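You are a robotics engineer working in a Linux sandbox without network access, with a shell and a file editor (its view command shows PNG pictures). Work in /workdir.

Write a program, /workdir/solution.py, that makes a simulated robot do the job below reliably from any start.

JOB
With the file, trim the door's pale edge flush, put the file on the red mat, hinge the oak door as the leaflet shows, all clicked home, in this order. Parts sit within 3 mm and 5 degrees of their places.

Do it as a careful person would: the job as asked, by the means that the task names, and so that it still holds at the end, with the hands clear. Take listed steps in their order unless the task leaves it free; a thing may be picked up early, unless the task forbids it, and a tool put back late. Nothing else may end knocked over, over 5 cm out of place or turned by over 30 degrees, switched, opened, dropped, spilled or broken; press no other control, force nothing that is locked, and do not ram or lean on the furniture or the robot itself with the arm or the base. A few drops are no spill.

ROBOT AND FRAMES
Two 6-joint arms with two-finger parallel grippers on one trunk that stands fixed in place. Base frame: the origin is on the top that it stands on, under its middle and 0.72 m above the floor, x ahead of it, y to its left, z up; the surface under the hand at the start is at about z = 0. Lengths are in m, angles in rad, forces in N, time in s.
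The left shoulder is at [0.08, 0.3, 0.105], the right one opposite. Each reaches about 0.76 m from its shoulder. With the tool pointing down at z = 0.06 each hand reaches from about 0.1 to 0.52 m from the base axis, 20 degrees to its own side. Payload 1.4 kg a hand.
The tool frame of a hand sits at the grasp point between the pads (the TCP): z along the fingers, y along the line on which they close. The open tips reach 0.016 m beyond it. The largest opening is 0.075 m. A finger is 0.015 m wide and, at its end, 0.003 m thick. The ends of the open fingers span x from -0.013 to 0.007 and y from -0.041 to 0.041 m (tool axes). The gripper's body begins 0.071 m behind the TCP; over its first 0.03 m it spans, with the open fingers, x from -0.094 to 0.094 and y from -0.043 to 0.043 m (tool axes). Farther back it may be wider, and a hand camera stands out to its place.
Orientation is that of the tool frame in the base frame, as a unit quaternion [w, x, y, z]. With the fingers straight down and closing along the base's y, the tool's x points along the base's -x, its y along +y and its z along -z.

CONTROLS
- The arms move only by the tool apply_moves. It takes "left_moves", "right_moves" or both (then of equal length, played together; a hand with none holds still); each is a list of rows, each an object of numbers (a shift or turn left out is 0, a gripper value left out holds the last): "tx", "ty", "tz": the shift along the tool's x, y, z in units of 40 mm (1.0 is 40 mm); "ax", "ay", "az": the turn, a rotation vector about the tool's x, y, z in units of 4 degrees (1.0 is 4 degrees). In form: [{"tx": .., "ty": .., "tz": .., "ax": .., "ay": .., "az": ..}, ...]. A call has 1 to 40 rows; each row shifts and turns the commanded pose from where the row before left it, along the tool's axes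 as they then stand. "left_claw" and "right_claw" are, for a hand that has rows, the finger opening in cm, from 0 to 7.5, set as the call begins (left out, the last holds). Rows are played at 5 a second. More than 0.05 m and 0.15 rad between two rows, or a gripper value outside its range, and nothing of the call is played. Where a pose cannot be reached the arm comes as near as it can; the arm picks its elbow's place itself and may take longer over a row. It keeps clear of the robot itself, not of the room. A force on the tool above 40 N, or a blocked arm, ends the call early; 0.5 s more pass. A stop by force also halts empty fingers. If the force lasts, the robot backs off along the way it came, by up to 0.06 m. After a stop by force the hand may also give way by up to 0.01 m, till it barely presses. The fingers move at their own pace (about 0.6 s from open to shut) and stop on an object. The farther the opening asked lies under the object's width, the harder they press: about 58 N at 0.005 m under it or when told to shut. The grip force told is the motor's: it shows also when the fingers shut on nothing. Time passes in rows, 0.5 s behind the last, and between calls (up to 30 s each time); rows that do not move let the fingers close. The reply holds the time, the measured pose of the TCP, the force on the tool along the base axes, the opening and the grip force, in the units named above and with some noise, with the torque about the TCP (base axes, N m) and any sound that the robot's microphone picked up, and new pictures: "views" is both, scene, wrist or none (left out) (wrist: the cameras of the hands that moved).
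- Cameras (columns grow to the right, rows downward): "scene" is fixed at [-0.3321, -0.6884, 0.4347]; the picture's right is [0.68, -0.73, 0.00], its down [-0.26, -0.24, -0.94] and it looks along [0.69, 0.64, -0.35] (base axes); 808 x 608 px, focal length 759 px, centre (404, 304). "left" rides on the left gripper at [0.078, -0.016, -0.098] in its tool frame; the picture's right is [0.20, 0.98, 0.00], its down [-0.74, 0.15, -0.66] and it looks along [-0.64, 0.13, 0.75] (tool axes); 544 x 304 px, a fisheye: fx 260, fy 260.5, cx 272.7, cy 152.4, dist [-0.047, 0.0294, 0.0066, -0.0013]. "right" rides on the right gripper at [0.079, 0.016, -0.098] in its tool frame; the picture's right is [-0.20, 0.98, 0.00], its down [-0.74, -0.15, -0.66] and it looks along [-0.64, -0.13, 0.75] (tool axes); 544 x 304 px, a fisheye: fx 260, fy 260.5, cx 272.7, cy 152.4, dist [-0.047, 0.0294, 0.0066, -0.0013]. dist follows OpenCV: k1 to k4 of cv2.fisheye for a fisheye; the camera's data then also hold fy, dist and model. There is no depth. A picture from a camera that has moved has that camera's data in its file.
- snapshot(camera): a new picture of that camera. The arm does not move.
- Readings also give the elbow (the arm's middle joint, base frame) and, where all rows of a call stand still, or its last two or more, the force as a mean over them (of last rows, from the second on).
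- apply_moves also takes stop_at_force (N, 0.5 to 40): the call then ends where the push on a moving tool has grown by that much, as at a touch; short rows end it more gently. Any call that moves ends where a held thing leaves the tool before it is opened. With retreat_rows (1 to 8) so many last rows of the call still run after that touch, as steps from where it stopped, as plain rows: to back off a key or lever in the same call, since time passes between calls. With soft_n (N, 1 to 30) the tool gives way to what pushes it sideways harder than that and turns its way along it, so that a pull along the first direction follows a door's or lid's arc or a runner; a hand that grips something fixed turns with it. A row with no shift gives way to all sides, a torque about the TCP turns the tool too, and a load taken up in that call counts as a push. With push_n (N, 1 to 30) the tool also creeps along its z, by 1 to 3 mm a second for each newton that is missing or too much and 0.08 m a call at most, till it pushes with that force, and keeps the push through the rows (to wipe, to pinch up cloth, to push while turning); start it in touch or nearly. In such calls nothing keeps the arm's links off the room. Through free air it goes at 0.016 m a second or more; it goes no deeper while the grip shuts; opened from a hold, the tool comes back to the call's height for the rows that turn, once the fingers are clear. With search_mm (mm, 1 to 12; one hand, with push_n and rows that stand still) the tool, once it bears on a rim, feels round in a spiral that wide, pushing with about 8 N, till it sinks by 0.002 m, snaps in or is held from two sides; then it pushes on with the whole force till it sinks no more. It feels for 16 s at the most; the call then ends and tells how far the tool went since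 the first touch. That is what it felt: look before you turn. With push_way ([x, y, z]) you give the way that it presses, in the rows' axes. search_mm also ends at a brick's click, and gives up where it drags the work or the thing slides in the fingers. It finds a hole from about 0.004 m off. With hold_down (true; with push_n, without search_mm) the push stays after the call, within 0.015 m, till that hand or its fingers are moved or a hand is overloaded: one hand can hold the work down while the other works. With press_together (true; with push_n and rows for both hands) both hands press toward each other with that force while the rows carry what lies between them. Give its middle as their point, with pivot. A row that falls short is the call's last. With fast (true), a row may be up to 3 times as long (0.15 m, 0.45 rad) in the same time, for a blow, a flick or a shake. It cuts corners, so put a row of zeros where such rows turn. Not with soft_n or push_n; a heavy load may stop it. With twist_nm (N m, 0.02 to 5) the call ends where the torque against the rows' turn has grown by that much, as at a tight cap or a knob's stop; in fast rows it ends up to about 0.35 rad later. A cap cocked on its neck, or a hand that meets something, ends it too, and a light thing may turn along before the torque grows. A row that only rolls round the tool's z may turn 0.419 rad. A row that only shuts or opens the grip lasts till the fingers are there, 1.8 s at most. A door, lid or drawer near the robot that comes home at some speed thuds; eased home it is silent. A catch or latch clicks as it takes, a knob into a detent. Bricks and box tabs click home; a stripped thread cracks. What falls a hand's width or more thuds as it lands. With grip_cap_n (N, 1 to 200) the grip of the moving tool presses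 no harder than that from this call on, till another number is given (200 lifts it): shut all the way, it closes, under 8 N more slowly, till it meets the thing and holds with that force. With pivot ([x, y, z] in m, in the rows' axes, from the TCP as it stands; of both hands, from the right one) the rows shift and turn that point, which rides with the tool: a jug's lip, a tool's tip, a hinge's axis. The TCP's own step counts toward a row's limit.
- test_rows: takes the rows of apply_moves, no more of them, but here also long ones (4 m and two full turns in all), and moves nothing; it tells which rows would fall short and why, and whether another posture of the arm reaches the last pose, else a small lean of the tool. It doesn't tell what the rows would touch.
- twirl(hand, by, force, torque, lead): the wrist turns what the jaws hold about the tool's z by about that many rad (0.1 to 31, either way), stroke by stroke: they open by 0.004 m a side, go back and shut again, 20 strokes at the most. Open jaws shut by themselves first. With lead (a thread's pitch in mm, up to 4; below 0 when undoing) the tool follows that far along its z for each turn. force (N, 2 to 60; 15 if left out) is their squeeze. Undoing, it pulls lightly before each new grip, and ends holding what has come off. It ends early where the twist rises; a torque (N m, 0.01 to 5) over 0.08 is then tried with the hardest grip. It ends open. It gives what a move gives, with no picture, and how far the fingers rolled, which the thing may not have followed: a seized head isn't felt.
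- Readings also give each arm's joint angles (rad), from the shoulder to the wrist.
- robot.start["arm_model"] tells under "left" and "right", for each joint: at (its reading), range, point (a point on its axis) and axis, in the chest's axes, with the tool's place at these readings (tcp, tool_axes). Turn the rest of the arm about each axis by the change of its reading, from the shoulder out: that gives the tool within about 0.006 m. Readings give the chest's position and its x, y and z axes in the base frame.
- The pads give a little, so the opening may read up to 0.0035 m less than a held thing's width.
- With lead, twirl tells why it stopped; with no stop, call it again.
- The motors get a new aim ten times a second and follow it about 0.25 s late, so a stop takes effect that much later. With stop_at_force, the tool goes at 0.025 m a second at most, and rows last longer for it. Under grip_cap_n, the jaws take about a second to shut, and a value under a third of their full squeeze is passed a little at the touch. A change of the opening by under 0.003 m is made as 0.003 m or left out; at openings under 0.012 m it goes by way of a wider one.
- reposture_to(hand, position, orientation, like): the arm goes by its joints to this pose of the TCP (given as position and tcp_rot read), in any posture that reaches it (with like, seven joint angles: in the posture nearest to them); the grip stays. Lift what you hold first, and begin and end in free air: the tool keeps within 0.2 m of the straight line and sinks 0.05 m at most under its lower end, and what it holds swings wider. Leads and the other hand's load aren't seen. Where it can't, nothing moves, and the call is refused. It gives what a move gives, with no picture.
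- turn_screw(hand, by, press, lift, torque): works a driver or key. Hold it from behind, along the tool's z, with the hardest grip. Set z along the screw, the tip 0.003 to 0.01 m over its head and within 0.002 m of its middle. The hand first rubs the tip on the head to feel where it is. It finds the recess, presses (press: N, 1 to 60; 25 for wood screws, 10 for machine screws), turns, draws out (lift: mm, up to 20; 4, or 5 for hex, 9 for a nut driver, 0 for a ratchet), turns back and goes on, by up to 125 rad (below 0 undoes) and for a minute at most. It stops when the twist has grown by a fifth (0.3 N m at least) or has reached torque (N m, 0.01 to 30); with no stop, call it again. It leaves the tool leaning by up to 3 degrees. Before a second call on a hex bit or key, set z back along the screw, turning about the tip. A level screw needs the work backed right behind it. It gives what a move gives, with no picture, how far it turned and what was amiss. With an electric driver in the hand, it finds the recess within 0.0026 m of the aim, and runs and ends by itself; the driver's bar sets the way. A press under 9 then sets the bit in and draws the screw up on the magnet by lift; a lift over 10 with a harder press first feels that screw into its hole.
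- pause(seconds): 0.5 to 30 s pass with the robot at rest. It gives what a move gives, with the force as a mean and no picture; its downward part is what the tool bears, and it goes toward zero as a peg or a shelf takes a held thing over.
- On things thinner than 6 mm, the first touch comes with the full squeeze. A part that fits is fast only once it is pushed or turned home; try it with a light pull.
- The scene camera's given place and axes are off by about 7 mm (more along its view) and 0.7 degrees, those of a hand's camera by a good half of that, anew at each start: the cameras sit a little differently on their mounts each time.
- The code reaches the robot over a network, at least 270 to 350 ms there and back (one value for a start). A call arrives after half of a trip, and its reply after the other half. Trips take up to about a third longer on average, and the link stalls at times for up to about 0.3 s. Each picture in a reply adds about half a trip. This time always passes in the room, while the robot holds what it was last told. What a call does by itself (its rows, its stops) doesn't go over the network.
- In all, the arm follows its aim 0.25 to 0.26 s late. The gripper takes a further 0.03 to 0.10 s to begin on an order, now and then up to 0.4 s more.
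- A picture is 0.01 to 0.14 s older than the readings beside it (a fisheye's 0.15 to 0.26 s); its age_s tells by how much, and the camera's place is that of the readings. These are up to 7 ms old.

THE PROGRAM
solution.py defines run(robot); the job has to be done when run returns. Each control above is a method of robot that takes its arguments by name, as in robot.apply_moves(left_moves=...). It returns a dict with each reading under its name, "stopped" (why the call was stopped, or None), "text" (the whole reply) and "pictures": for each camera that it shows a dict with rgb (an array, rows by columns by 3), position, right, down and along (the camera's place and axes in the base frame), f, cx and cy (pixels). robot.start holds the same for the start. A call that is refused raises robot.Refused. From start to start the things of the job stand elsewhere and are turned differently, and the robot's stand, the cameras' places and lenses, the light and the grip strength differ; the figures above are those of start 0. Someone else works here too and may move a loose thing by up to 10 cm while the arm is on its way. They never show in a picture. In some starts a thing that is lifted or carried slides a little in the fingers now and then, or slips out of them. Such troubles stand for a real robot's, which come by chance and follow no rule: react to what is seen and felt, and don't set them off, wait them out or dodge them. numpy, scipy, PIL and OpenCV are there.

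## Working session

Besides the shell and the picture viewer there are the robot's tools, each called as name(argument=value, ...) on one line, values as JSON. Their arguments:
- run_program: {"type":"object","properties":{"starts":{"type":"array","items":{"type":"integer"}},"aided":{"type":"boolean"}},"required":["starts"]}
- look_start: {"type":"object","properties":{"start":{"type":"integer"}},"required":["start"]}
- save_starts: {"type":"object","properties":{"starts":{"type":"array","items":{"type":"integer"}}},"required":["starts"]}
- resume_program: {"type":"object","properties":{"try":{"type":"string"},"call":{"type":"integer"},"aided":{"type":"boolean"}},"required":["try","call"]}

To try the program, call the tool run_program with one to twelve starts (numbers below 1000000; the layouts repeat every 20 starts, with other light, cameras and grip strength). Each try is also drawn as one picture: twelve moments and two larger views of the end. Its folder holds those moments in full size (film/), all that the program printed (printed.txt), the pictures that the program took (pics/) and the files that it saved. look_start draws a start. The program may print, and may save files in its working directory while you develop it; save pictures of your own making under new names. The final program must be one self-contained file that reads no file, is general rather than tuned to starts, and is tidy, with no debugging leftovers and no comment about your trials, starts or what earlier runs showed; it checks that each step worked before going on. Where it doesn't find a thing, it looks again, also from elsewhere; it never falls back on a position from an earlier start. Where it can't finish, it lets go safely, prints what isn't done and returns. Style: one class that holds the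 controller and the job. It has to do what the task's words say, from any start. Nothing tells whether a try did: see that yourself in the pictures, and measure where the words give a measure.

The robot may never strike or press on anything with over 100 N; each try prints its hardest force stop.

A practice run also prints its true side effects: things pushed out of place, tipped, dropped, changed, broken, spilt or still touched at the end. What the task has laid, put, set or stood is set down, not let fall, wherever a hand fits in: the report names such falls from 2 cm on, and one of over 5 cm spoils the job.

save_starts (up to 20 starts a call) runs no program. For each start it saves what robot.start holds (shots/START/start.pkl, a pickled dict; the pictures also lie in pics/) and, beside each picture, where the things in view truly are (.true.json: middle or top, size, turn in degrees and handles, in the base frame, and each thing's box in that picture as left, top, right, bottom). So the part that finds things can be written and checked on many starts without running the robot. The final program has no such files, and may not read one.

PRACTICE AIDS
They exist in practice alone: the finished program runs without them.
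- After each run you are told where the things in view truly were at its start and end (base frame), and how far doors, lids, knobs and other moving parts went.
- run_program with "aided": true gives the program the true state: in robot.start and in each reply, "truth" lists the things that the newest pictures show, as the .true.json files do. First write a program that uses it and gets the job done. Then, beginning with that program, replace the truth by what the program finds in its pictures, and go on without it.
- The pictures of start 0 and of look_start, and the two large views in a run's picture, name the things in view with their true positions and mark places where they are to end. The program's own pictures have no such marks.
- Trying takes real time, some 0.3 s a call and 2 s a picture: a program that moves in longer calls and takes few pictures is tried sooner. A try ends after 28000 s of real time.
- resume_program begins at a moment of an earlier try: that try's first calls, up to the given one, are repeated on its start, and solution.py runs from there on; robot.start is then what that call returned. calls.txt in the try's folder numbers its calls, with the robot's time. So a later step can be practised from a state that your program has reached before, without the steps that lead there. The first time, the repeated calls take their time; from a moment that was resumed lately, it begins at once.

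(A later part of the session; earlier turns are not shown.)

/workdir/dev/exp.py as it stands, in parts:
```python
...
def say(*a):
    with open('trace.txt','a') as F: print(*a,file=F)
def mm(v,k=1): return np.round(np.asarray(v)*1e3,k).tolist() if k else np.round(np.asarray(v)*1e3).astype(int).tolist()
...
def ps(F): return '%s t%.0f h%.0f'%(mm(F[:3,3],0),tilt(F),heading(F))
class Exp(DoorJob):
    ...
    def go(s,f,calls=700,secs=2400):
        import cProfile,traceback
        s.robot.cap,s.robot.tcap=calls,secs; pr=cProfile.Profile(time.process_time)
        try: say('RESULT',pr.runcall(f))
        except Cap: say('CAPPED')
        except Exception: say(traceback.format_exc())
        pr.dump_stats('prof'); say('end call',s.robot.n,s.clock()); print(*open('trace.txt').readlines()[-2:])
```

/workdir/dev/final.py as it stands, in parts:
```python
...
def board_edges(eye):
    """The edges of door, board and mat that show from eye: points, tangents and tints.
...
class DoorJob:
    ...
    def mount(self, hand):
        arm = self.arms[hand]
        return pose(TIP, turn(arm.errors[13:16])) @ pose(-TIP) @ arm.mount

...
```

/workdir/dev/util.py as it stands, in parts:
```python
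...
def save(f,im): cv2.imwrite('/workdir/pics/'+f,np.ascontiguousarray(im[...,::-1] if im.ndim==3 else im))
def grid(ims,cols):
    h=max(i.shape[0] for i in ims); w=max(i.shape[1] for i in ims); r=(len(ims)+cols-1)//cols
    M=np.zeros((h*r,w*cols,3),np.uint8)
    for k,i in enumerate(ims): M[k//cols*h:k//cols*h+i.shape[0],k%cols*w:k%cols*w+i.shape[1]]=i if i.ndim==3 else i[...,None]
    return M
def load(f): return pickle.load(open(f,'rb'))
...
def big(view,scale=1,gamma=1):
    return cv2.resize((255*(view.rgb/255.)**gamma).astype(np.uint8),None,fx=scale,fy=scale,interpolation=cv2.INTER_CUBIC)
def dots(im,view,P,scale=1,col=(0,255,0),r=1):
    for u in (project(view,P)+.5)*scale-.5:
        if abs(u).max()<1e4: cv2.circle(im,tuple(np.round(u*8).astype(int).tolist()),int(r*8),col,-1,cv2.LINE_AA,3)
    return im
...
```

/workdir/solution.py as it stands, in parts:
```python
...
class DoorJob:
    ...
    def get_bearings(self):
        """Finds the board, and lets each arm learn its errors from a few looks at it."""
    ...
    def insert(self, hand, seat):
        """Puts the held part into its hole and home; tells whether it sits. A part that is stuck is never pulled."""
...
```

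run_program(starts=[1001,1003,1004,1007,1008,1009,1010,1011,1014,1016,1017,1019], aided=false)

```text
start 1001: the program ran to its end; ended at 1134 s after 306 calls; force stops 0; side effects: none; picture: runs/038_start1001/film.png
truly, at the start (base frame, m): file middle [0.319, -0.325, 0.028], turned 30.0 degrees; small oak door middle [0.269, -0.02, 0.041], turned -90.0 degrees; red mat top [0.319, -0.325, 0.021], turned -90.0 degrees; cup hinge middle [0.225, 0.215, 0.023], turned -90.0 degrees; cup hinge middle [0.225, 0.315, 0.023], turned -90.0 degrees; expanding pin middle [0.133, 0.229, 0.011], turned -127.0 degrees; expanding pin middle [0.319, 0.235, 0.017], turned -90.0 degrees; arm cover middle [0.394, 0.215, 0.019], turned -90.0 degrees; expanding pin middle [0.319, 0.28, 0.017], turned -90.0 degrees; expanding pin middle [0.319, 0.325, 0.017], turned -90.0 degrees; arm cover middle [0.394, 0.265, 0.019], turned -90.0 degrees; hinge leaflet middle [0.594, -0.245, 0.133], turned -90.0 degrees; press leaflet middle [0.594, 0.205, 0.133], turned -90.0 degrees; door job board middle [0.319, -0.02, 0.021], turned -90.0 degrees; rough pine batten middle [0.81, -0.382, 0.014], turned 90.0 degrees; white spirit bottle middle [0.76, -0.04, 0.122], turned 70.0 degrees
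truly, at the end (base frame, m): file middle [0.32, -0.326, 0.028], turned 30.0 degrees; small oak door middle [0.269, -0.019, 0.041], turned -90.0 degrees; red mat top [0.319, -0.325, 0.021], turned -90.0 degrees; cup hinge middle [0.372, -0.105, 0.055], turned -90.0 degrees; cup hinge middle [0.372, 0.066, 0.055], turned -90.0 degrees; expanding pin middle [0.337, 0.09, 0.053], turned -146.0 degrees; expanding pin middle [0.337, -0.128, 0.052], turned -132.0 degrees; arm cover middle [0.387, 0.066, 0.072], turned -90.0 degrees; expanding pin middle [0.337, -0.08, 0.052], turned -146.0 degrees; expanding pin middle [0.337, 0.042, 0.052], turned -160.0 degrees; arm cover middle [0.387, -0.105, 0.074], turned -90.0 degrees; hinge leaflet middle [0.594, -0.245, 0.133], turned -90.0 degrees; press leaflet middle [0.594, 0.205, 0.133], turned -90.0 degrees; door job board middle [0.319, -0.02, 0.021], turned -90.0 degrees
The edge is flush, the file is on the mat and the door is hinged.

start 1003: the program ran to its end; ended at 1098 s after 300 calls; force stops 0; side effects: none; picture: runs/038_start1003/film.png
truly, at the start (base frame, m): file middle [0.319, -0.325, 0.028], turned 30.0 degrees; small oak door middle [0.269, -0.02, 0.041], turned -90.0 degrees; red mat top [0.319, -0.325, 0.021], turned -90.0 degrees; cup hinge middle [0.225, 0.215, 0.023], turned -90.0 degrees; cup hinge middle [0.225, 0.315, 0.023], turned -90.0 degrees; expanding pin middle [0.319, 0.19, 0.017], turned -90.0 degrees; expanding pin middle [0.319, 0.235, 0.017], turned -90.0 degrees; arm cover middle [0.394, 0.215, 0.019], turned -90.0 degrees; expanding pin middle [0.319, 0.28, 0.017], turned -90.0 degrees; expanding pin middle [0.353, 0.465, 0.006], turned 162.0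 degrees; arm cover middle [0.394, 0.265, 0.019], turned -90.0 degrees; hinge leaflet middle [0.594, -0.245, 0.133], turned -90.0 degrees; press leaflet middle [0.594, 0.205, 0.133], turned -90.0 degrees; door job board middle [0.319, -0.02, 0.021], turned -90.0 degrees; rough pine batten middle [0.81, -0.382, 0.014], turned 90.0 degrees
truly, at the end (base frame, m): file middle [0.322, -0.32, 0.028], turned 30.0 degrees; small oak door middle [0.269, -0.019, 0.041], turned -90.0 degrees; red mat top [0.319, -0.325, 0.021], turned -90.0 degrees; cup hinge middle [0.372, -0.104, 0.055], turned -90.0 degrees; cup hinge middle [0.372, 0.065, 0.055], turned -90.0 degrees; expanding pin middle [0.337, -0.128, 0.052], turned -128.0 degrees; expanding pin middle [0.337, -0.08, 0.052], turned -124.0 degrees; arm cover middle [0.386, 0.066, 0.073], turned -90.0 degrees; expanding pin middle [0.337, 0.042, 0.052], turned -154.0 degrees; expanding pin middle [0.337, 0.09, 0.053], turned -134.0 degrees; arm cover middle [0.387, -0.104, 0.073], turned -90.0 degrees; hinge leaflet middle [0.594, -0.245, 0.133], turned -90.0 degrees; press leaflet middle [0.594, 0.205, 0.133], turned -90.0 degrees; door job board middle [0.319, -0.02, 0.021], turned -90.0 degrees
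The edge is flush, the file is on the mat and the door is hinged.

start 1004: the program ran to its end; ended at 39 s after 11 calls; force stops 0; side effects: none; picture: runs/038_start1004/film.png
truly, at the start (base frame, m): file middle [0.369, -0.275, 0.028], turned 30.0 degrees; small oak door middle [0.319, 0.03, 0.041], turned -90.0 degrees; red mat top [0.369, -0.275, 0.021], turned -90.0 degrees; cup hinge middle [0.275, 0.265, 0.023], turned -90.0 degrees; cup hinge middle [0.275, 0.365, 0.023], turned -90.0 degrees; expanding pin middle [0.369, 0.24, 0.017], turned -90.0 degrees; expanding pin middle [0.259, 0.508, 0.006], turned 177.0 degrees; arm cover middle [0.444, 0.265, 0.019], turned -90.0 degrees; expanding pin middle [0.181, 0.47, 0.011], turned -90.0 degrees; expanding pin middle [0.136, 0.253, 0.006], turned 108.0 degrees; arm cover middle [0.444, 0.315, 0.019], turned -90.0 degrees; press leaflet middle [0.644, 0.255, 0.133], turned -90.0 degrees; hinge leaflet middle [0.644, -0.195, 0.133], turned -90.0 degrees; door job board middle [0.369, 0.03, 0.021], turned -90.0 degrees
truly, at the end (base frame, m): file middle [0.369, -0.275, 0.028], turned 30.0 degrees; small oak door middle [0.319, 0.03, 0.041], turned -90.0 degrees; red mat top [0.369, -0.275, 0.021], turned -90.0 degrees; cup hinge middle [0.275, 0.265, 0.023], turned -90.0 degrees; cup hinge middle [0.275, 0.365, 0.023], turned -90.0 degrees; expanding pin middle [0.369, 0.24, 0.017], turned -90.0 degrees; expanding pin middle [0.259, 0.508, 0.006], turned 177.0 degrees; arm cover middle [0.444, 0.265, 0.019], turned -90.0 degrees; expanding pin middle [0.181, 0.47, 0.011], turned -90.0 degrees; expanding pin middle [0.136, 0.253, 0.006], turned 108.0 degrees; arm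 cover middle [0.444, 0.315, 0.019], turned -90.0 degrees; door job board middle [0.369, 0.03, 0.021], turned -90.0 degrees; press leaflet middle [0.644, 0.255, 0.133], turned -90.0 degrees; hinge leaflet middle [0.644, -0.195, 0.133], turned -90.0 degrees
Not done: the job board was not found.

start 1007: the program ran to its end; ended at 1109 s after 307 calls; force stops 0; side effects: none; picture: runs/038_start1007/film.png
truly, at the start (base frame, m): file middle [0.319, -0.225, 0.028], turned 30.0 degrees; small oak door middle [0.269, 0.08, 0.041], turned -90.0 degrees; red mat top [0.319, -0.225, 0.021], turned -90.0 degrees; cup hinge middle [0.225, 0.315, 0.023], turned -90.0 degrees; cup hinge middle [0.144, 0.437, 0.016], turned -76.0 degrees; expanding pin middle [0.319, 0.29, 0.017], turned -90.0 degrees; expanding pin middle [0.319, 0.335, 0.017], turned -90.0 degrees; arm cover middle [0.394, 0.315, 0.019], turned -90.0 degrees; expanding pin middle [0.319, 0.38, 0.017], turned -90.0 degrees; expanding pin middle [0.319, 0.425, 0.017], turned -90.0 degrees; arm cover middle [0.394, 0.365, 0.019], turned -90.0 degrees; press leaflet middle [0.594, 0.305, 0.133], turned -90.0 degrees; hinge leaflet middle [0.594, -0.145, 0.133], turned -90.0 degrees; door job board middle [0.319, 0.08, 0.021], turned -90.0 degrees; rough pine batten middle [0.81, -0.282, 0.014], turned 90.0 degrees; white spirit bottle middle [0.76, 0.06, 0.122], turned 70.0 degrees
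truly, at the end (base frame, m): file middle [0.323, -0.224, 0.028], turned 30.0 degrees; small oak door middle [0.27, 0.08, 0.041], turned -90.0 degrees; red mat top [0.319, -0.225, 0.021], turned -90.0 degrees; cup hinge middle [0.372, 0.165, 0.055], turned -90.0 degrees; cup hinge middle [0.373, -0.004, 0.055], turned -89.0 degrees; expanding pin middle [0.338, -0.029, 0.052], turned -92.0 degrees; expanding pin middle [0.337, 0.189, 0.052], turned -126.0 degrees; arm cover middle [0.387, 0.165, 0.073], turned -90.0 degrees; expanding pin middle [0.337, 0.141, 0.052], turned -165.0 degrees; expanding pin middle [0.338, 0.019, 0.052], turned -157.0 degrees; arm cover middle [0.388, -0.004, 0.073], turned -90.0 degrees; press leaflet middle [0.594, 0.305, 0.133], turned -90.0 degrees; door job board middle [0.319, 0.08, 0.021], turned -90.0 degrees; hinge leaflet middle [0.594, -0.145, 0.133], turned -90.0 degrees
The edge is flush, the file is on the mat and the door is hinged.

start 1008: the program ran to its end; ended at 1224 s after 331 calls; force stops 0; side effects: none; picture: runs/038_start1008/film.png
truly, at the start (base frame, m): file middle [0.369, -0.375, 0.028], turned 30.0 degrees; small oak door middle [0.319, -0.07, 0.041], turned -90.0 degrees; red mat top [0.369, -0.375, 0.021], turned -90.0 degrees; cup hinge middle [0.275, 0.165, 0.023], turned -90.0 degrees; cup hinge middle [0.275, 0.265, 0.023], turned -90.0 degrees; expanding pin middle [0.369, 0.14, 0.017], turned -90.0 degrees; expanding pin middle [0.143, 0.086, 0.006], turned -105.0 degrees; arm cover middle [0.444, 0.165, 0.019], turned -90.0 degrees; expanding pin middle [0.303, 0.37, 0.011], turned 162.0 degrees; expanding pin middle [0.369, 0.275, 0.017], turned -90.0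 degrees; arm cover middle [0.444, 0.215, 0.019], turned -90.0 degrees; hinge leaflet middle [0.644, -0.295, 0.133], turned -90.0 degrees; door job board middle [0.369, -0.07, 0.021], turned -90.0 degrees; press leaflet middle [0.644, 0.155, 0.133], turned -90.0 degrees
truly, at the end (base frame, m): file middle [0.372, -0.376, 0.028], turned 30.0 degrees; small oak door middle [0.319, -0.07, 0.041], turned -90.0 degrees; red mat top [0.369, -0.375, 0.021], turned -90.0 degrees; cup hinge middle [0.422, -0.156, 0.056], turned -91.0 degrees; cup hinge middle [0.423, 0.015, 0.055], turned -90.0 degrees; expanding pin middle [0.387, -0.179, 0.052], turned -126.0 degrees; expanding pin middle [0.387, 0.039, 0.053], turned 34.0 degrees; arm cover middle [0.436, -0.156, 0.073], turned 90.0 degrees; expanding pin middle [0.387, -0.009, 0.053], turned 19.0 degrees; expanding pin middle [0.387, -0.131, 0.052], turned -127.0 degrees; arm cover middle [0.438, 0.015, 0.073], turned -90.0 degrees; door job board middle [0.369, -0.07, 0.021], turned -90.0 degrees; hinge leaflet middle [0.644, -0.295, 0.133], turned -90.0 degrees
The edge is flush, the file is on the mat and the door is hinged.

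start 1009: the program ran to its end; ended at 1145 s after 307 calls; force stops 0; side effects: none; picture: runs/038_start1009/film.png
truly, at the start (base frame, m): file middle [0.319, -0.325, 0.028], turned 30.0 degrees; small oak door middle [0.269, -0.02, 0.041], turned -90.0 degrees; red mat top [0.319, -0.325, 0.021], turned -90.0 degrees; cup hinge middle [0.225, 0.215, 0.023], turned -90.0 degrees; cup hinge middle [0.225, 0.315, 0.023], turned -90.0 degrees; expanding pin middle [0.319, 0.19, 0.017], turned -90.0 degrees; expanding pin middle [0.132, 0.203, 0.011], turned -113.0 degrees; arm cover middle [0.394, 0.215, 0.019], turned -90.0 degrees; expanding pin middle [0.319, 0.28, 0.017], turned -90.0 degrees; expanding pin middle [0.347, 0.42, 0.011], turned -37.0 degrees; arm cover middle [0.394, 0.265, 0.019], turned -90.0 degrees; hinge leaflet middle [0.594, -0.245, 0.133], turned -90.0 degrees; press leaflet middle [0.594, 0.205, 0.133], turned -90.0 degrees; door job board middle [0.319, -0.02, 0.021], turned -90.0 degrees; rough pine batten middle [0.81, -0.382, 0.014], turned 90.0 degrees
truly, at the end (base frame, m): file middle [0.32, -0.324, 0.028], turned 30.0 degrees; small oak door middle [0.269, -0.019, 0.041], turned -90.0 degrees; red mat top [0.319, -0.325, 0.021], turned -90.0 degrees; cup hinge middle [0.372, -0.104, 0.055], turned -90.0 degrees; cup hinge middle [0.372, 0.066, 0.055], turned -90.0 degrees; expanding pin middle [0.337, -0.08, 0.052], turned -130.0 degrees; expanding pin middle [0.337, 0.09, 0.053], turned -179.0 degrees; arm cover middle [0.386, -0.104, 0.073], turned -90.0 degrees; expanding pin middle [0.337, -0.128, 0.052], turned -139.0 degrees; expanding pin middle [0.337, 0.042, 0.052], turned -9.0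 degrees; arm cover middle [0.386, 0.066, 0.073], turned -90.0 degrees; hinge leaflet middle [0.594, -0.245, 0.133], turned -90.0 degrees; press leaflet middle [0.594, 0.205, 0.133], turned -90.0 degrees; door job board middle [0.319, -0.02, 0.021], turned -90.0 degrees
The edge is flush, the file is on the mat and the door is hinged.

start 1010: the program ran to its end; ended at 1424 s after 398 calls; force stops 0; side effects: none; picture: runs/038_start1010/film.png
truly, at the start (base frame, m): file middle [0.369, -0.175, 0.028], turned 30.0 degrees; small oak door middle [0.319, 0.13, 0.041], turned -90.0 degrees; red mat top [0.369, -0.175, 0.021], turned -90.0 degrees; cup hinge middle [0.275, 0.365, 0.023], turned -90.0 degrees; cup hinge middle [0.325, 0.555, 0.02], turned -159.0 degrees; expanding pin middle [0.184, 0.066, 0.011], turned 33.0 degrees; expanding pin middle [0.369, 0.385, 0.017], turned -90.0 degrees; arm cover middle [0.18, 0.38, 0.011], turned -89.0 degrees; expanding pin middle [0.178, 0.348, 0.006], turned 83.0 degrees; expanding pin middle [0.257, 0.476, 0.017], turned 138.0 degrees; arm cover middle [0.178, 0.441, 0.011], turned 84.0 degrees; hinge leaflet middle [0.644, -0.095, 0.133], turned -90.0 degrees; door job board middle [0.369, 0.13, 0.021], turned -90.0 degrees
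truly, at the end (base frame, m): file middle [0.371, -0.174, 0.028], turned 29.0 degrees; small oak door middle [0.319, 0.131, 0.041], turned -90.0 degrees; red mat top [0.369, -0.175, 0.021], turned -90.0 degrees; cup hinge middle [0.422, 0.046, 0.055], turned -91.0 degrees; cup hinge middle [0.422, 0.216, 0.055], turned -89.0 degrees; expanding pin middle [0.387, 0.07, 0.052], turned -13.0 degrees; expanding pin middle [0.387, 0.192, 0.052], turned -154.0 degrees; arm cover middle [0.436, 0.217, 0.073], turned 90.0 degrees; expanding pin middle [0.387, 0.24, 0.052], turned -130.0 degrees; expanding pin middle [0.387, 0.022, 0.053], turned 38.0 degrees; arm cover middle [0.436, 0.045, 0.073], turned 89.0 degrees; door job board middle [0.369, 0.13, 0.021], turned -90.0 degrees; press leaflet middle [0.644, 0.355, 0.133], turned -90.0 degrees
The edge is flush, the file is on the mat and the door is hinged.

start 1011: the program ran to its end; ended at 1931 s after 418 calls; force stops 0; side effects: none; picture: runs/038_start1011/film.png
truly, at the start (base frame, m): file middle [0.369, -0.375, 0.028], turned 30.0 degrees; small oak door middle [0.319, -0.07, 0.041], turned -90.0 degrees; red mat top [0.369, -0.375, 0.021], turned -90.0 degrees; cup hinge middle [0.275, 0.165, 0.023], turned -90.0 degrees; cup hinge middle [0.275, 0.265, 0.023], turned -90.0 degrees; expanding pin middle [0.139, 0.227, 0.006], turned -86.0 degrees; expanding pin middle [0.369, 0.185, 0.017], turned -90.0 degrees; arm cover middle [0.444, 0.165, 0.019], turned -90.0 degrees; expanding pin middle [0.369, 0.23, 0.017], turned -90.0 degrees; expanding pin middle [0.369, 0.275, 0.017], turned -90.0 degrees; arm cover middle [0.444, 0.215, 0.019], turned -90.0 degrees; hinge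 leaflet middle [0.644, -0.295, 0.133], turned -90.0 degrees; door job board middle [0.369, -0.07, 0.021], turned -90.0 degrees; press leaflet middle [0.644, 0.155, 0.133], turned -90.0 degrees
truly, at the end (base frame, m): file middle [0.376, -0.374, 0.028], turned 30.0 degrees; small oak door middle [0.319, -0.07, 0.041], turned -90.0 degrees; red mat top [0.369, -0.375, 0.021], turned -90.0 degrees; cup hinge middle [0.422, -0.156, 0.056], turned -90.0 degrees; cup hinge middle [0.423, 0.015, 0.056], turned -90.0 degrees; expanding pin middle [0.387, -0.179, 0.052], turned -114.0 degrees; arm cover middle [0.444, 0.165, 0.019], turned -90.0 degrees; expanding pin middle [0.387, -0.009, 0.052], turned -134.0 degrees; expanding pin middle [0.387, -0.131, 0.052], turned -144.0 degrees; arm cover middle [0.444, 0.215, 0.019], turned -90.0 degrees; door job board middle [0.369, -0.07, 0.021], turned -90.0 degrees; hinge leaflet middle [0.644, -0.295, 0.133], turned -90.0 degrees
Not done: not every pin is fitted, and the steps after that are left.

start 1014: the program ran to its end; ended at 1486 s after 414 calls; force stops 1, the hardest at 40 N; side effects: none; picture: runs/038_start1014/film.png
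truly, at the start (base frame, m): file middle [0.369, -0.375, 0.028], turned 30.0 degrees; small oak door middle [0.319, -0.07, 0.041], turned -90.0 degrees; red mat top [0.369, -0.375, 0.021], turned -90.0 degrees; cup hinge middle [0.275, 0.165, 0.023], turned -90.0 degrees; cup hinge middle [0.275, 0.265, 0.023], turned -90.0 degrees; expanding pin middle [0.369, 0.14, 0.017], turned -90.0 degrees; expanding pin middle [0.16, 0.112, 0.011], turned 82.0 degrees; arm cover middle [0.176, 0.185, 0.009], turned 6.0 degrees; expanding pin middle [0.408, 0.371, 0.006], turned -171.0 degrees; expanding pin middle [0.274, 0.369, 0.011], turned 45.0 degrees; arm cover middle [0.444, 0.215, 0.019], turned -90.0 degrees; hinge leaflet middle [0.644, -0.295, 0.133], turned -90.0 degrees; door job board middle [0.369, -0.07, 0.021], turned -90.0 degrees; press leaflet middle [0.644, 0.155, 0.133], turned -90.0 degrees
truly, at the end (base frame, m): file middle [0.372, -0.373, 0.028], turned 30.0 degrees; small oak door middle [0.318, -0.07, 0.041], turned -90.0 degrees; red mat top [0.369, -0.375, 0.021], turned -90.0 degrees; cup hinge middle [0.421, -0.155, 0.055], turned -90.0 degrees; cup hinge middle [0.422, 0.015, 0.055], turned -90.0 degrees; expanding pin middle [0.386, -0.179, 0.052], turned -127.0 degrees; expanding pin middle [0.387, 0.039, 0.053], turned -165.0 degrees; arm cover middle [0.436, 0.015, 0.072], turned 90.0 degrees; expanding pin middle [0.387, -0.009, 0.052], turned 87.0 degrees; expanding pin middle [0.386, -0.131, 0.053], turned 11.0 degrees; arm cover middle [0.436, -0.155, 0.073], turned 91.0 degrees; hinge leaflet middle [0.644, -0.295, 0.133], turned -90.0 degrees; door job board middle [0.369, -0.07, 0.021], turned -90.0 degrees; press leaflet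 middle [0.644, 0.155, 0.133], turned -90.0 degrees
The edge is flush, the file is on the mat and the door is hinged.

start 1016: the program ran to its end; ended at 1312 s after 360 calls; force stops 0; side effects: none; picture: runs/038_start1016/film.png
truly, at the start (base frame, m): file middle [0.369, -0.275, 0.028], turned 30.0 degrees; small oak door middle [0.319, 0.03, 0.041], turned -90.0 degrees; red mat top [0.369, -0.275, 0.021], turned -90.0 degrees; cup hinge middle [0.275, 0.265, 0.023], turned -90.0 degrees; cup hinge middle [0.275, 0.365, 0.023], turned -90.0 degrees; expanding pin middle [0.369, 0.24, 0.017], turned -90.0 degrees; expanding pin middle [0.187, 0.407, 0.011], turned -59.0 degrees; arm cover middle [0.375, 0.48, 0.009], turned -91.0 degrees; expanding pin middle [0.369, 0.33, 0.017], turned -90.0 degrees; expanding pin middle [0.328, 0.463, 0.017], turned -35.0 degrees; arm cover middle [0.177, 0.333, 0.009], turned -158.0 degrees; hinge leaflet middle [0.644, -0.195, 0.133], turned -90.0 degrees; door job board middle [0.369, 0.03, 0.021], turned -90.0 degrees
truly, at the end (base frame, m): file middle [0.373, -0.275, 0.028], turned 30.0 degrees; small oak door middle [0.32, 0.031, 0.041], turned -90.0 degrees; red mat top [0.369, -0.275, 0.021], turned -90.0 degrees; cup hinge middle [0.423, -0.055, 0.056], turned -91.0 degrees; cup hinge middle [0.423, 0.116, 0.056], turned -90.0 degrees; expanding pin middle [0.388, -0.03, 0.052], turned -122.0 degrees; expanding pin middle [0.388, 0.092, 0.052], turned -135.0 degrees; arm cover middle [0.437, -0.055, 0.073], turned -90.0 degrees; expanding pin middle [0.388, -0.078, 0.052], turned -156.0 degrees; expanding pin middle [0.388, 0.14, 0.052], turned 176.0 degrees; arm cover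 middle [0.437, 0.116, 0.073], turned 90.0 degrees; press leaflet middle [0.644, 0.255, 0.133], turned -90.0 degrees; hinge leaflet middle [0.644, -0.195, 0.133], turned -90.0 degrees; door job board middle [0.369, 0.03, 0.021], turned -90.0 degrees
The edge is flush, the file is on the mat and the door is hinged.

start 1017: the program ran to its end; ended at 1295 s after 344 calls; force stops 0; side effects: none; picture: runs/038_start1017/film.png
truly, at the start (base frame, m): file middle [0.369, -0.375, 0.028], turned 30.0 degrees; small oak door middle [0.319, -0.07, 0.041], turned -90.0 degrees; red mat top [0.369, -0.375, 0.021], turned -90.0 degrees; cup hinge middle [0.275, 0.165, 0.023], turned -90.0 degrees; cup hinge middle [0.275, 0.265, 0.023], turned -90.0 degrees; expanding pin middle [0.145, 0.139, 0.006], turned 106.0 degrees; expanding pin middle [0.369, 0.185, 0.017], turned -90.0 degrees; arm cover middle [0.183, 0.238, 0.006], turned 0.0 degrees; expanding pin middle [0.369, 0.23, 0.017], turned -90.0 degrees; expanding pin middle [0.369, 0.275, 0.017], turned -90.0 degrees; arm cover middle [0.317, 0.376, 0.006], turned 106.0 degrees; hinge leaflet middle [0.644, -0.295, 0.133], turned -90.0 degrees; door job board middle [0.369, -0.07, 0.021], turned -90.0 degrees; press leaflet middle [0.644, 0.155, 0.133], turned -90.0 degrees
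truly, at the end (base frame, m): file middle [0.371, -0.373, 0.028], turned 30.0 degrees; small oak door middle [0.319, -0.07, 0.041], turned -90.0 degrees; red mat top [0.369, -0.375, 0.021], turned -90.0 degrees; cup hinge middle [0.422, -0.155, 0.055], turned -90.0 degrees; cup hinge middle [0.422, 0.015, 0.055], turned -90.0 degrees; expanding pin middle [0.387, 0.039, 0.052], turned -22.0 degrees; expanding pin middle [0.387, -0.131, 0.052], turned -132.0 degrees; arm cover middle [0.436, -0.155, 0.072], turned -90.0 degrees; expanding pin middle [0.387, -0.009, 0.052], turned -132.0 degrees; expanding pin middle [0.386, -0.179, 0.053], turned -145.0 degrees; arm cover middle [0.436, 0.015, 0.073], turned 90.0 degrees; hinge leaflet middle [0.644, -0.295, 0.133], turned -90.0 degrees; door job board middle [0.369, -0.07, 0.021], turned -90.0 degrees; press leaflet middle [0.644, 0.155, 0.133], turned -90.0 degrees
The edge is flush, the file is on the mat and the door is hinged.

start 1019: the program ran to its end; ended at 1370 s after 381 calls; force stops 0; side effects: none; picture: runs/038_start1019/film.png
truly, at the start (base frame, m): file middle [0.369, -0.375, 0.028], turned 30.0 degrees; small oak door middle [0.319, -0.07, 0.041], turned -90.0 degrees; red mat top [0.369, -0.375, 0.021], turned -90.0 degrees; cup hinge middle [0.275, 0.165, 0.023], turned -90.0 degrees; cup hinge middle [0.275, 0.265, 0.023], turned -90.0 degrees; expanding pin middle [0.369, 0.14, 0.017], turned -90.0 degrees; expanding pin middle [0.291, 0.369, 0.011], turned -46.0 degrees; arm cover middle [0.172, 0.123, 0.006], turned 159.0 degrees; expanding pin middle [0.183, 0.277, 0.011], turned 21.0 degrees; expanding pin middle [0.322, 0.422, 0.006], turned -169.0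 degrees; arm cover middle [0.444, 0.215, 0.019], turned -90.0 degrees; hinge leaflet middle [0.644, -0.295, 0.133], turned -90.0 degrees; door job board middle [0.369, -0.07, 0.021], turned -90.0 degrees; press leaflet middle [0.644, 0.155, 0.133], turned -90.0 degrees
truly, at the end (base frame, m): file middle [0.372, -0.373, 0.028], turned 31.0 degrees; small oak door middle [0.319, -0.07, 0.041], turned -90.0 degrees; red mat top [0.369, -0.375, 0.021], turned -90.0 degrees; cup hinge middle [0.422, -0.154, 0.055], turned -90.0 degrees; cup hinge middle [0.422, 0.016, 0.055], turned -90.0 degrees; expanding pin middle [0.388, -0.178, 0.053], turned -135.0 degrees; expanding pin middle [0.387, -0.13, 0.053], turned 180.0 degrees; arm cover middle [0.436, 0.016, 0.073], turned -90.0 degrees; expanding pin middle [0.387, -0.008, 0.052], turned -139.0 degrees; expanding pin middle [0.387, 0.04, 0.053], turned 156.0 degrees; arm cover middle [0.437, -0.154, 0.072], turned 90.0 degrees; door job board middle [0.369, -0.07, 0.021], turned -90.0 degrees; hinge leaflet middle [0.644, -0.295, 0.133], turned -90.0 degrees
The edge is flush, the file is on the mat and the door is hinged.
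```

```bash
cd /workdir; ls runs/038_start1004 runs/038_start1004/pics | head -60; cat runs/038_start1004/calls.txt; cat runs/038_start1004/pics/*right.json | head -c 900; cat dev/util.py
```

```text
runs/038_start1004:
calls.txt
film
film.png
pics
printed.txt
solution.py

runs/038_start1004/pics:
000_left.json
000_left.png
000_right.json
000_right.png
000_scene.json
000_scene.png
001_right.json
001_right.png
002_right.json
002_right.png
004_right.json
004_right.png
005_right.json
005_right.png
007_right.json
007_right.png
010_left.json
010_left.png
011_left.json
011_left.png
013_left.json
013_left.png
014_left.json
014_left.png
1 3.2 s apply_moves
2 6.2 s apply_moves
3 9.8 s apply_moves
4 14.6 s apply_moves
5 17.8 s apply_moves
6 22.1 s apply_moves
7 24.4 s apply_moves
8 28.1 s apply_moves
9 33.1 s apply_moves
10 36.2 s apply_moves
11 38.6 s apply_moves
{"position": [0.3223, -0.2798, 0.2211], "right": [0.2047, 0.9788, 0.0016], "down": [0.7547, -0.1589, 0.6365], "along": [0.6232, -0.1291, -0.7712], "f": 260.0, "cx": 272.7, "cy": 152.4, "fy": 260.5, "dist": [-0.047, 0.0294, 0.0066, -0.0013], "model": "fisheye", "age_s": 0.235}{"position": [0.2034, -0.2842, 0.2944], "right": [0.1984, 0.9787, 0.0525], "down": [0.5357, -0.1531, 0.8304], "along": [0.8208, -0.1366, -0.5547], "f": 260.0, "cx": 272.7, "cy": 152.4, "fy": 260.5, "dist": [-0.047, 0.0294, 0.0066, -0.0013], "model": "fisheye", "age_s": 0.234}{"position": [0.2667, -0.1227, 0.274], "right": [0.1421, 0.9872, 0.0728], "down": [0.5379, -0.1388, 0.8315], "along": [0.8309, -0.079, -0.5508], "f": 260.0, "cx": 272.7, "cy": 152.4, "fy": 260.5, "dist": [-0.047, 0.0294, 0.0066, -0.0013], "model": "fisheye", "age_s": 0.238}{"position": [0.225, -0.1683, 0.2091], "right": [-0.8451, 0.5317, 0.0556],import pickle, cv2, numpy as np
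from job import *
np.set_printoptions(linewidth=200,suppress=True,precision=2)
def save(f,im): cv2.imwrite('/workdir/pics/'+f,np.ascontiguousarray(im[...,::-1] if im.ndim==3 else im))
def grid(ims,cols):
    h=max(i.shape[0] for i in ims); w=max(i.shape[1] for i in ims); r=(len(ims)+cols-1)//cols
    M=np.zeros((h*r,w*cols,3),np.uint8)
    for k,i in enumerate(ims): M[k//cols*h:k//cols*h+i.shape[0],k%cols*w:k%cols*w+i.shape[1]]=i if i.ndim==3 else i[...,None]
    return M
def load(f): return pickle.load(open(f,'rb'))
def start(s): return load(f'/workdir/shots/{s}/start.pkl')
def true_board(s):
    import json
    return np.array([t for t in json.load(open(f'/workdir/shots/{s%20}/pics/000_scene.true.json'))['things'] if 'board' in t['name']][0]['centre'][:2]+[0])
def big(view,scale=1,gamma=1):
    return cv2.resize((255*(view.rgb/255.)**gamma).astype(np.uint8),None,fx=scale,fy=scale,interpolation=cv2.INTER_CUBIC)
def dots(im,view,P,scale=1,col=(0,255,0),r=1):
    for u in (project(view,P)+.5)*scale-.5:
        if abs(u).max()<1e4: cv2.circle(im,tuple(np.round(u*8).astype(int).tolist()),int(r*8),col,-1,cv2.LINE_AA,3)
    return im
def lines(im,view,Ls,scale=1,col=(0,255,0)):
    for L in Ls:
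        uv=(project(view,L)+0.5)*scale-0.5
        cv2.polylines(im,[np.round(np.clip(uv,-5000,5000)*8).astype(np.int32)],False,col,1,cv2.LINE_AA,3)
    return im
def outline(im,mask,scale=1,col=(0,255,255)):
    m=cv2.resize(mask.astype(np.uint8),None,fx=scale,fy=scale,interpolation=cv2.INTER_NEAREST)
    cv2.drawContours(im,cv2.findContours(m,cv2.RETR_LIST,cv2.CHAIN_APPROX_NONE)[0],-1,col,1); return im
def offline(s):
    j=DoorJob(Record(start=start(s))); j.board=pose(true_board(s)); return j
def calls(d):
    out=[]
    with open(d+'/log.pkl','rb') as F:
        while True:
            try: out.append(pickle.load(F))
            except EOFError: return out
```

```bash
cd /workdir/dev; python - <<'E'
from util import *
import glob
fs=sorted(glob.glob('/workdir/runs/038_start1004/pics/*.png'))
ims=[]
for f in fs:
    im=cv2.imread(f)[...,::-1]; im=np.ascontiguousarray(cv2.resize(im,(544,304)) if 'scene' in f else im); cv2.putText(im,f[-13:],(4,14),0,.5,(0,255,0)); ims.append(im)
save('a.png',grid(ims,3))
E
ls ../runs/038_start1011/pics | wc -l
```

```text
424
```

View /workdir/pics/a.png

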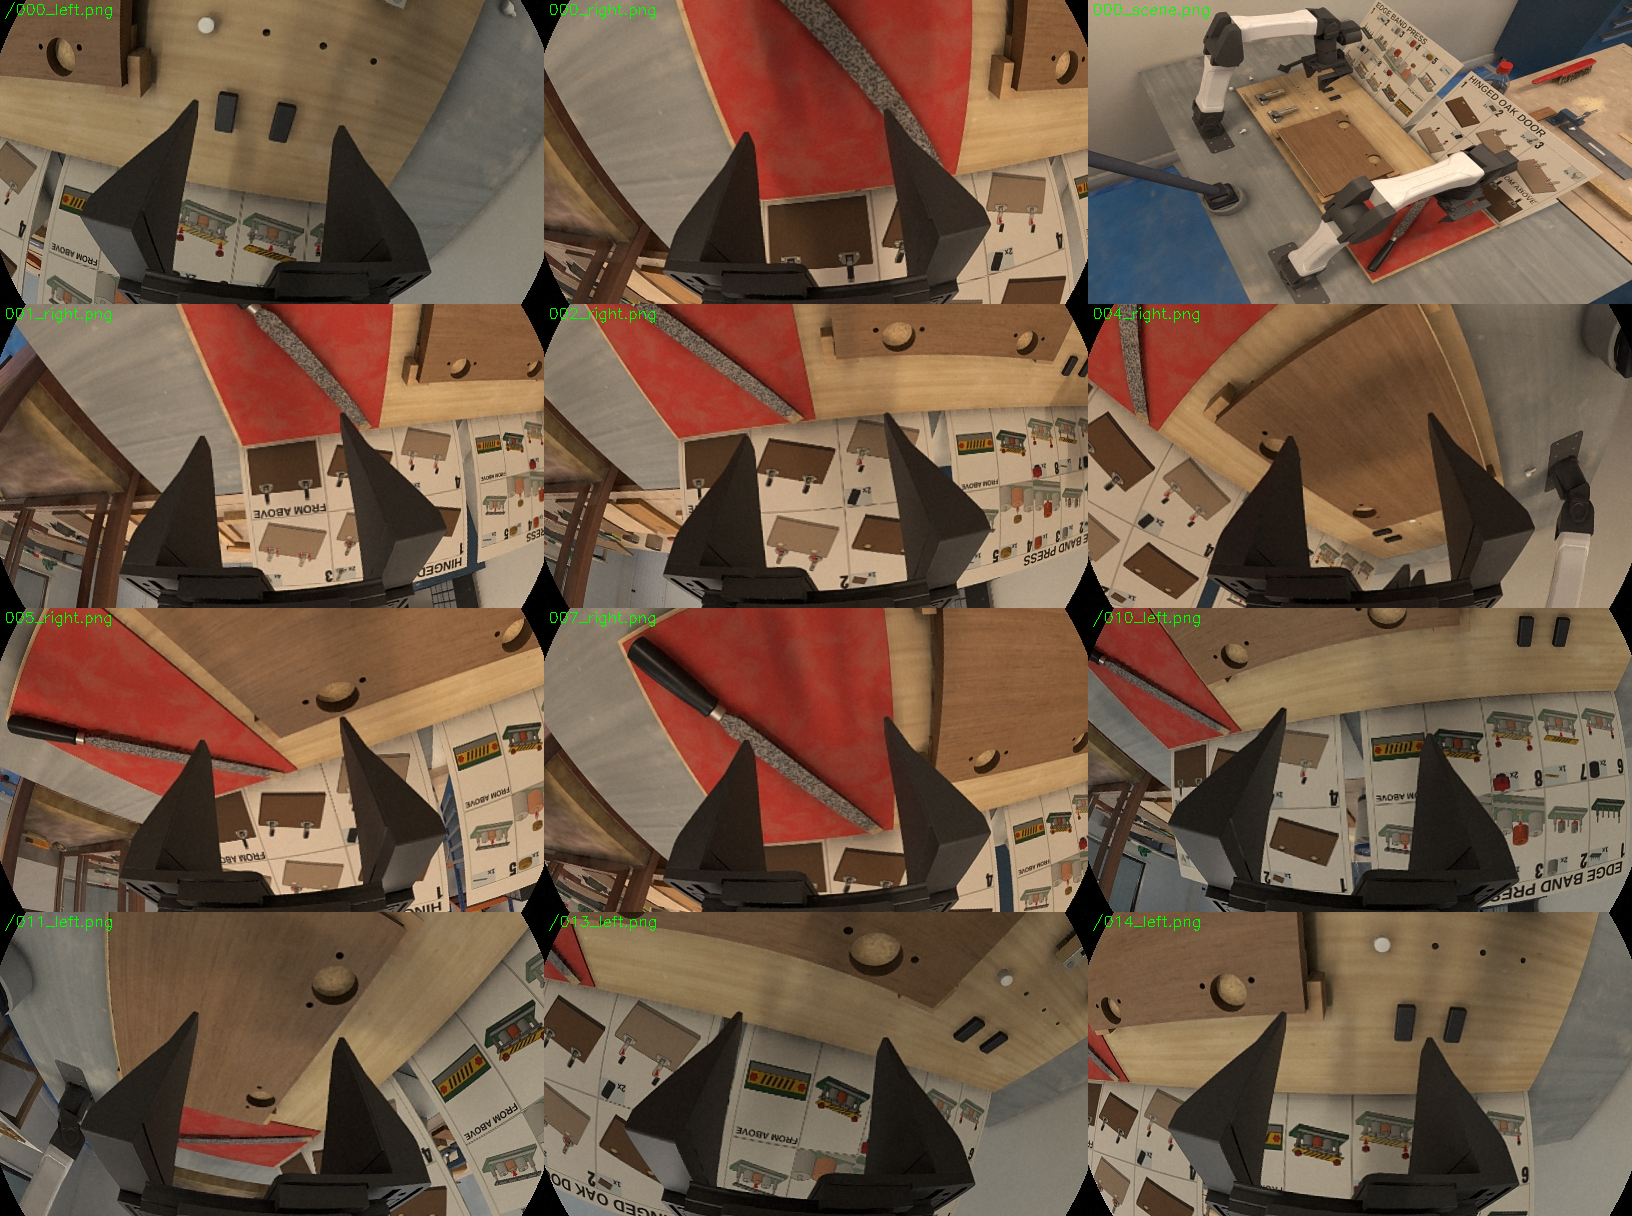

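```bash
cd /workdir; cat > dev/bear.py <<'E'
import sys, os; sys.path.insert(0,'/workdir/dev')
from exp import *
def run(robot):
    j=Exp(robot)
    if j.num==1011: return j.go(j.run,1000,4500)
    def f():
        ok=j.get_bearings(); say('board',ps(j.board),mm(j.board[:3,3]-j.origin)); return ok
    j.go(f,1000,4500)
E
cp dev/bear.py solution.py
```

```text
(no output)
```

run_program(starts=[1004], aided=true)

```text
start 1004: the program ran to its end; ended at 37 s after 10 calls; force stops 0; side effects: none; picture: runs/039_start1004/film.png
truly, at the start (base frame, m): file middle [0.369, -0.275, 0.028], turned 30.0 degrees; small oak door middle [0.319, 0.03, 0.041], turned -90.0 degrees; red mat top [0.369, -0.275, 0.021], turned -90.0 degrees; cup hinge middle [0.275, 0.265, 0.023], turned -90.0 degrees; cup hinge middle [0.275, 0.365, 0.023], turned -90.0 degrees; expanding pin middle [0.369, 0.24, 0.017], turned -90.0 degrees; expanding pin middle [0.259, 0.508, 0.006], turned 177.0 degrees; arm cover middle [0.444, 0.265, 0.019], turned -90.0 degrees; expanding pin middle [0.181, 0.47, 0.011], turned -90.0 degrees; expanding pin middle [0.136, 0.253, 0.006], turned 108.0 degrees; arm cover middle [0.444, 0.315, 0.019], turned -90.0 degrees; press leaflet middle [0.644, 0.255, 0.133], turned -90.0 degrees; hinge leaflet middle [0.644, -0.195, 0.133], turned -90.0 degrees; door job board middle [0.369, 0.03, 0.021], turned -90.0 degrees
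truly, at the end (base frame, m): file middle [0.369, -0.275, 0.028], turned 30.0 degrees; small oak door middle [0.319, 0.03, 0.041], turned -90.0 degrees; red mat top [0.369, -0.275, 0.021], turned -90.0 degrees; cup hinge middle [0.275, 0.265, 0.023], turned -90.0 degrees; cup hinge middle [0.275, 0.365, 0.023], turned -90.0 degrees; expanding pin middle [0.369, 0.24, 0.017], turned -90.0 degrees; expanding pin middle [0.259, 0.508, 0.006], turned 177.0 degrees; arm cover middle [0.444, 0.265, 0.019], turned -90.0 degrees; expanding pin middle [0.181, 0.47, 0.011], turned -90.0 degrees; expanding pin middle [0.136, 0.253, 0.006], turned 108.0 degrees; arm cover middle [0.444, 0.315, 0.019], turned -90.0 degrees; door job board middle [0.369, 0.03, 0.021], turned -90.0 degrees; press leaflet middle [0.644, 0.255, 0.133], turned -90.0 degrees; hinge leaflet middle [0.644, -0.195, 0.133], turned -90.0 degrees
RESULT False
 end call 10 real 34 wait 30 cpu 5
```

```bash
cd /workdir; cp dev/final.py solution.py; cat runs/039_start1004/trace.txt; cd dev; cat > t114.py <<'E'
from util import *
import sys
d='/workdir/runs/'+sys.argv[1]; ims=[]
import glob
for f in sorted(glob.glob(d+'/v0*.pkl')):
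    v=load(f); im=big(v,1); dots(im,v,board_edges(v.frame[:3,3])[0],1); cv2.putText(im,f[-8:]+' %.2f'%v.agree,(4,14),0,.5,(0,255,0)); ims.append(im)
    print(f[-8:],v.hand,'%.2f'%v.agree,v.twist*[1e3,1e3,1e3,57,57,57],v.mount[:3,3]*1e3)
save('a.png',grid(ims,3))
E
python t114.py 039_start1004
```

```text
7    look v5 agree 0.38 twist [-10.5, -34.3, 6.6]
8    look v6 agree 0.33 twist [46.4, -5.6, 7.7]
9    look v7 agree 0.16 twist [-41.1, -36.9, 5.7]
10    look v8 agree 0.23 twist [-16.8, -19.2, 10.8]
board [418, -40, 0] t0 h-12 [48.7, -69.7, 0.0]
RESULT False
end call 10 real 34 wait 30 cpu 5
v001.pkl right 0.89 [ 51.12 -14.92   1.01  -2.06   0.65 -11.29] [ 78.33  17.43 -98.6 ]
v002.pkl right 0.91 [ 8.13  8.89 -2.57  1.35 -0.51 -0.23] [ 80.43  17.62 -98.21]
v003.pkl right 0.89 [ 0.94  2.75  0.35 -0.46  0.13  0.03] [ 81.12  18.08 -97.68]
v004.pkl right 0.92 [-1.72  1.42  0.46  0.03 -0.14 -0.21] [ 81.09  17.8  -97.63]
v005.pkl left 0.38 [-10.54 -34.27   6.63  -0.23   0.59 -11.17] [ 78.87 -15.99 -97.26]
v006.pkl left 0.33 [46.36 -5.58  7.68  4.32 -3.75 -5.59] [ 74.53 -12.74 -95.5 ]
v007.pkl left 0.16 [-41.06 -36.89   5.68  -2.56   2.07   2.28] [ 74.51 -12.75 -95.54]
v008.pkl left 0.23 [-16.84 -19.2   10.76  -4.99   4.09  -6.64] [ 74.52 -12.74 -95.5 ]
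```

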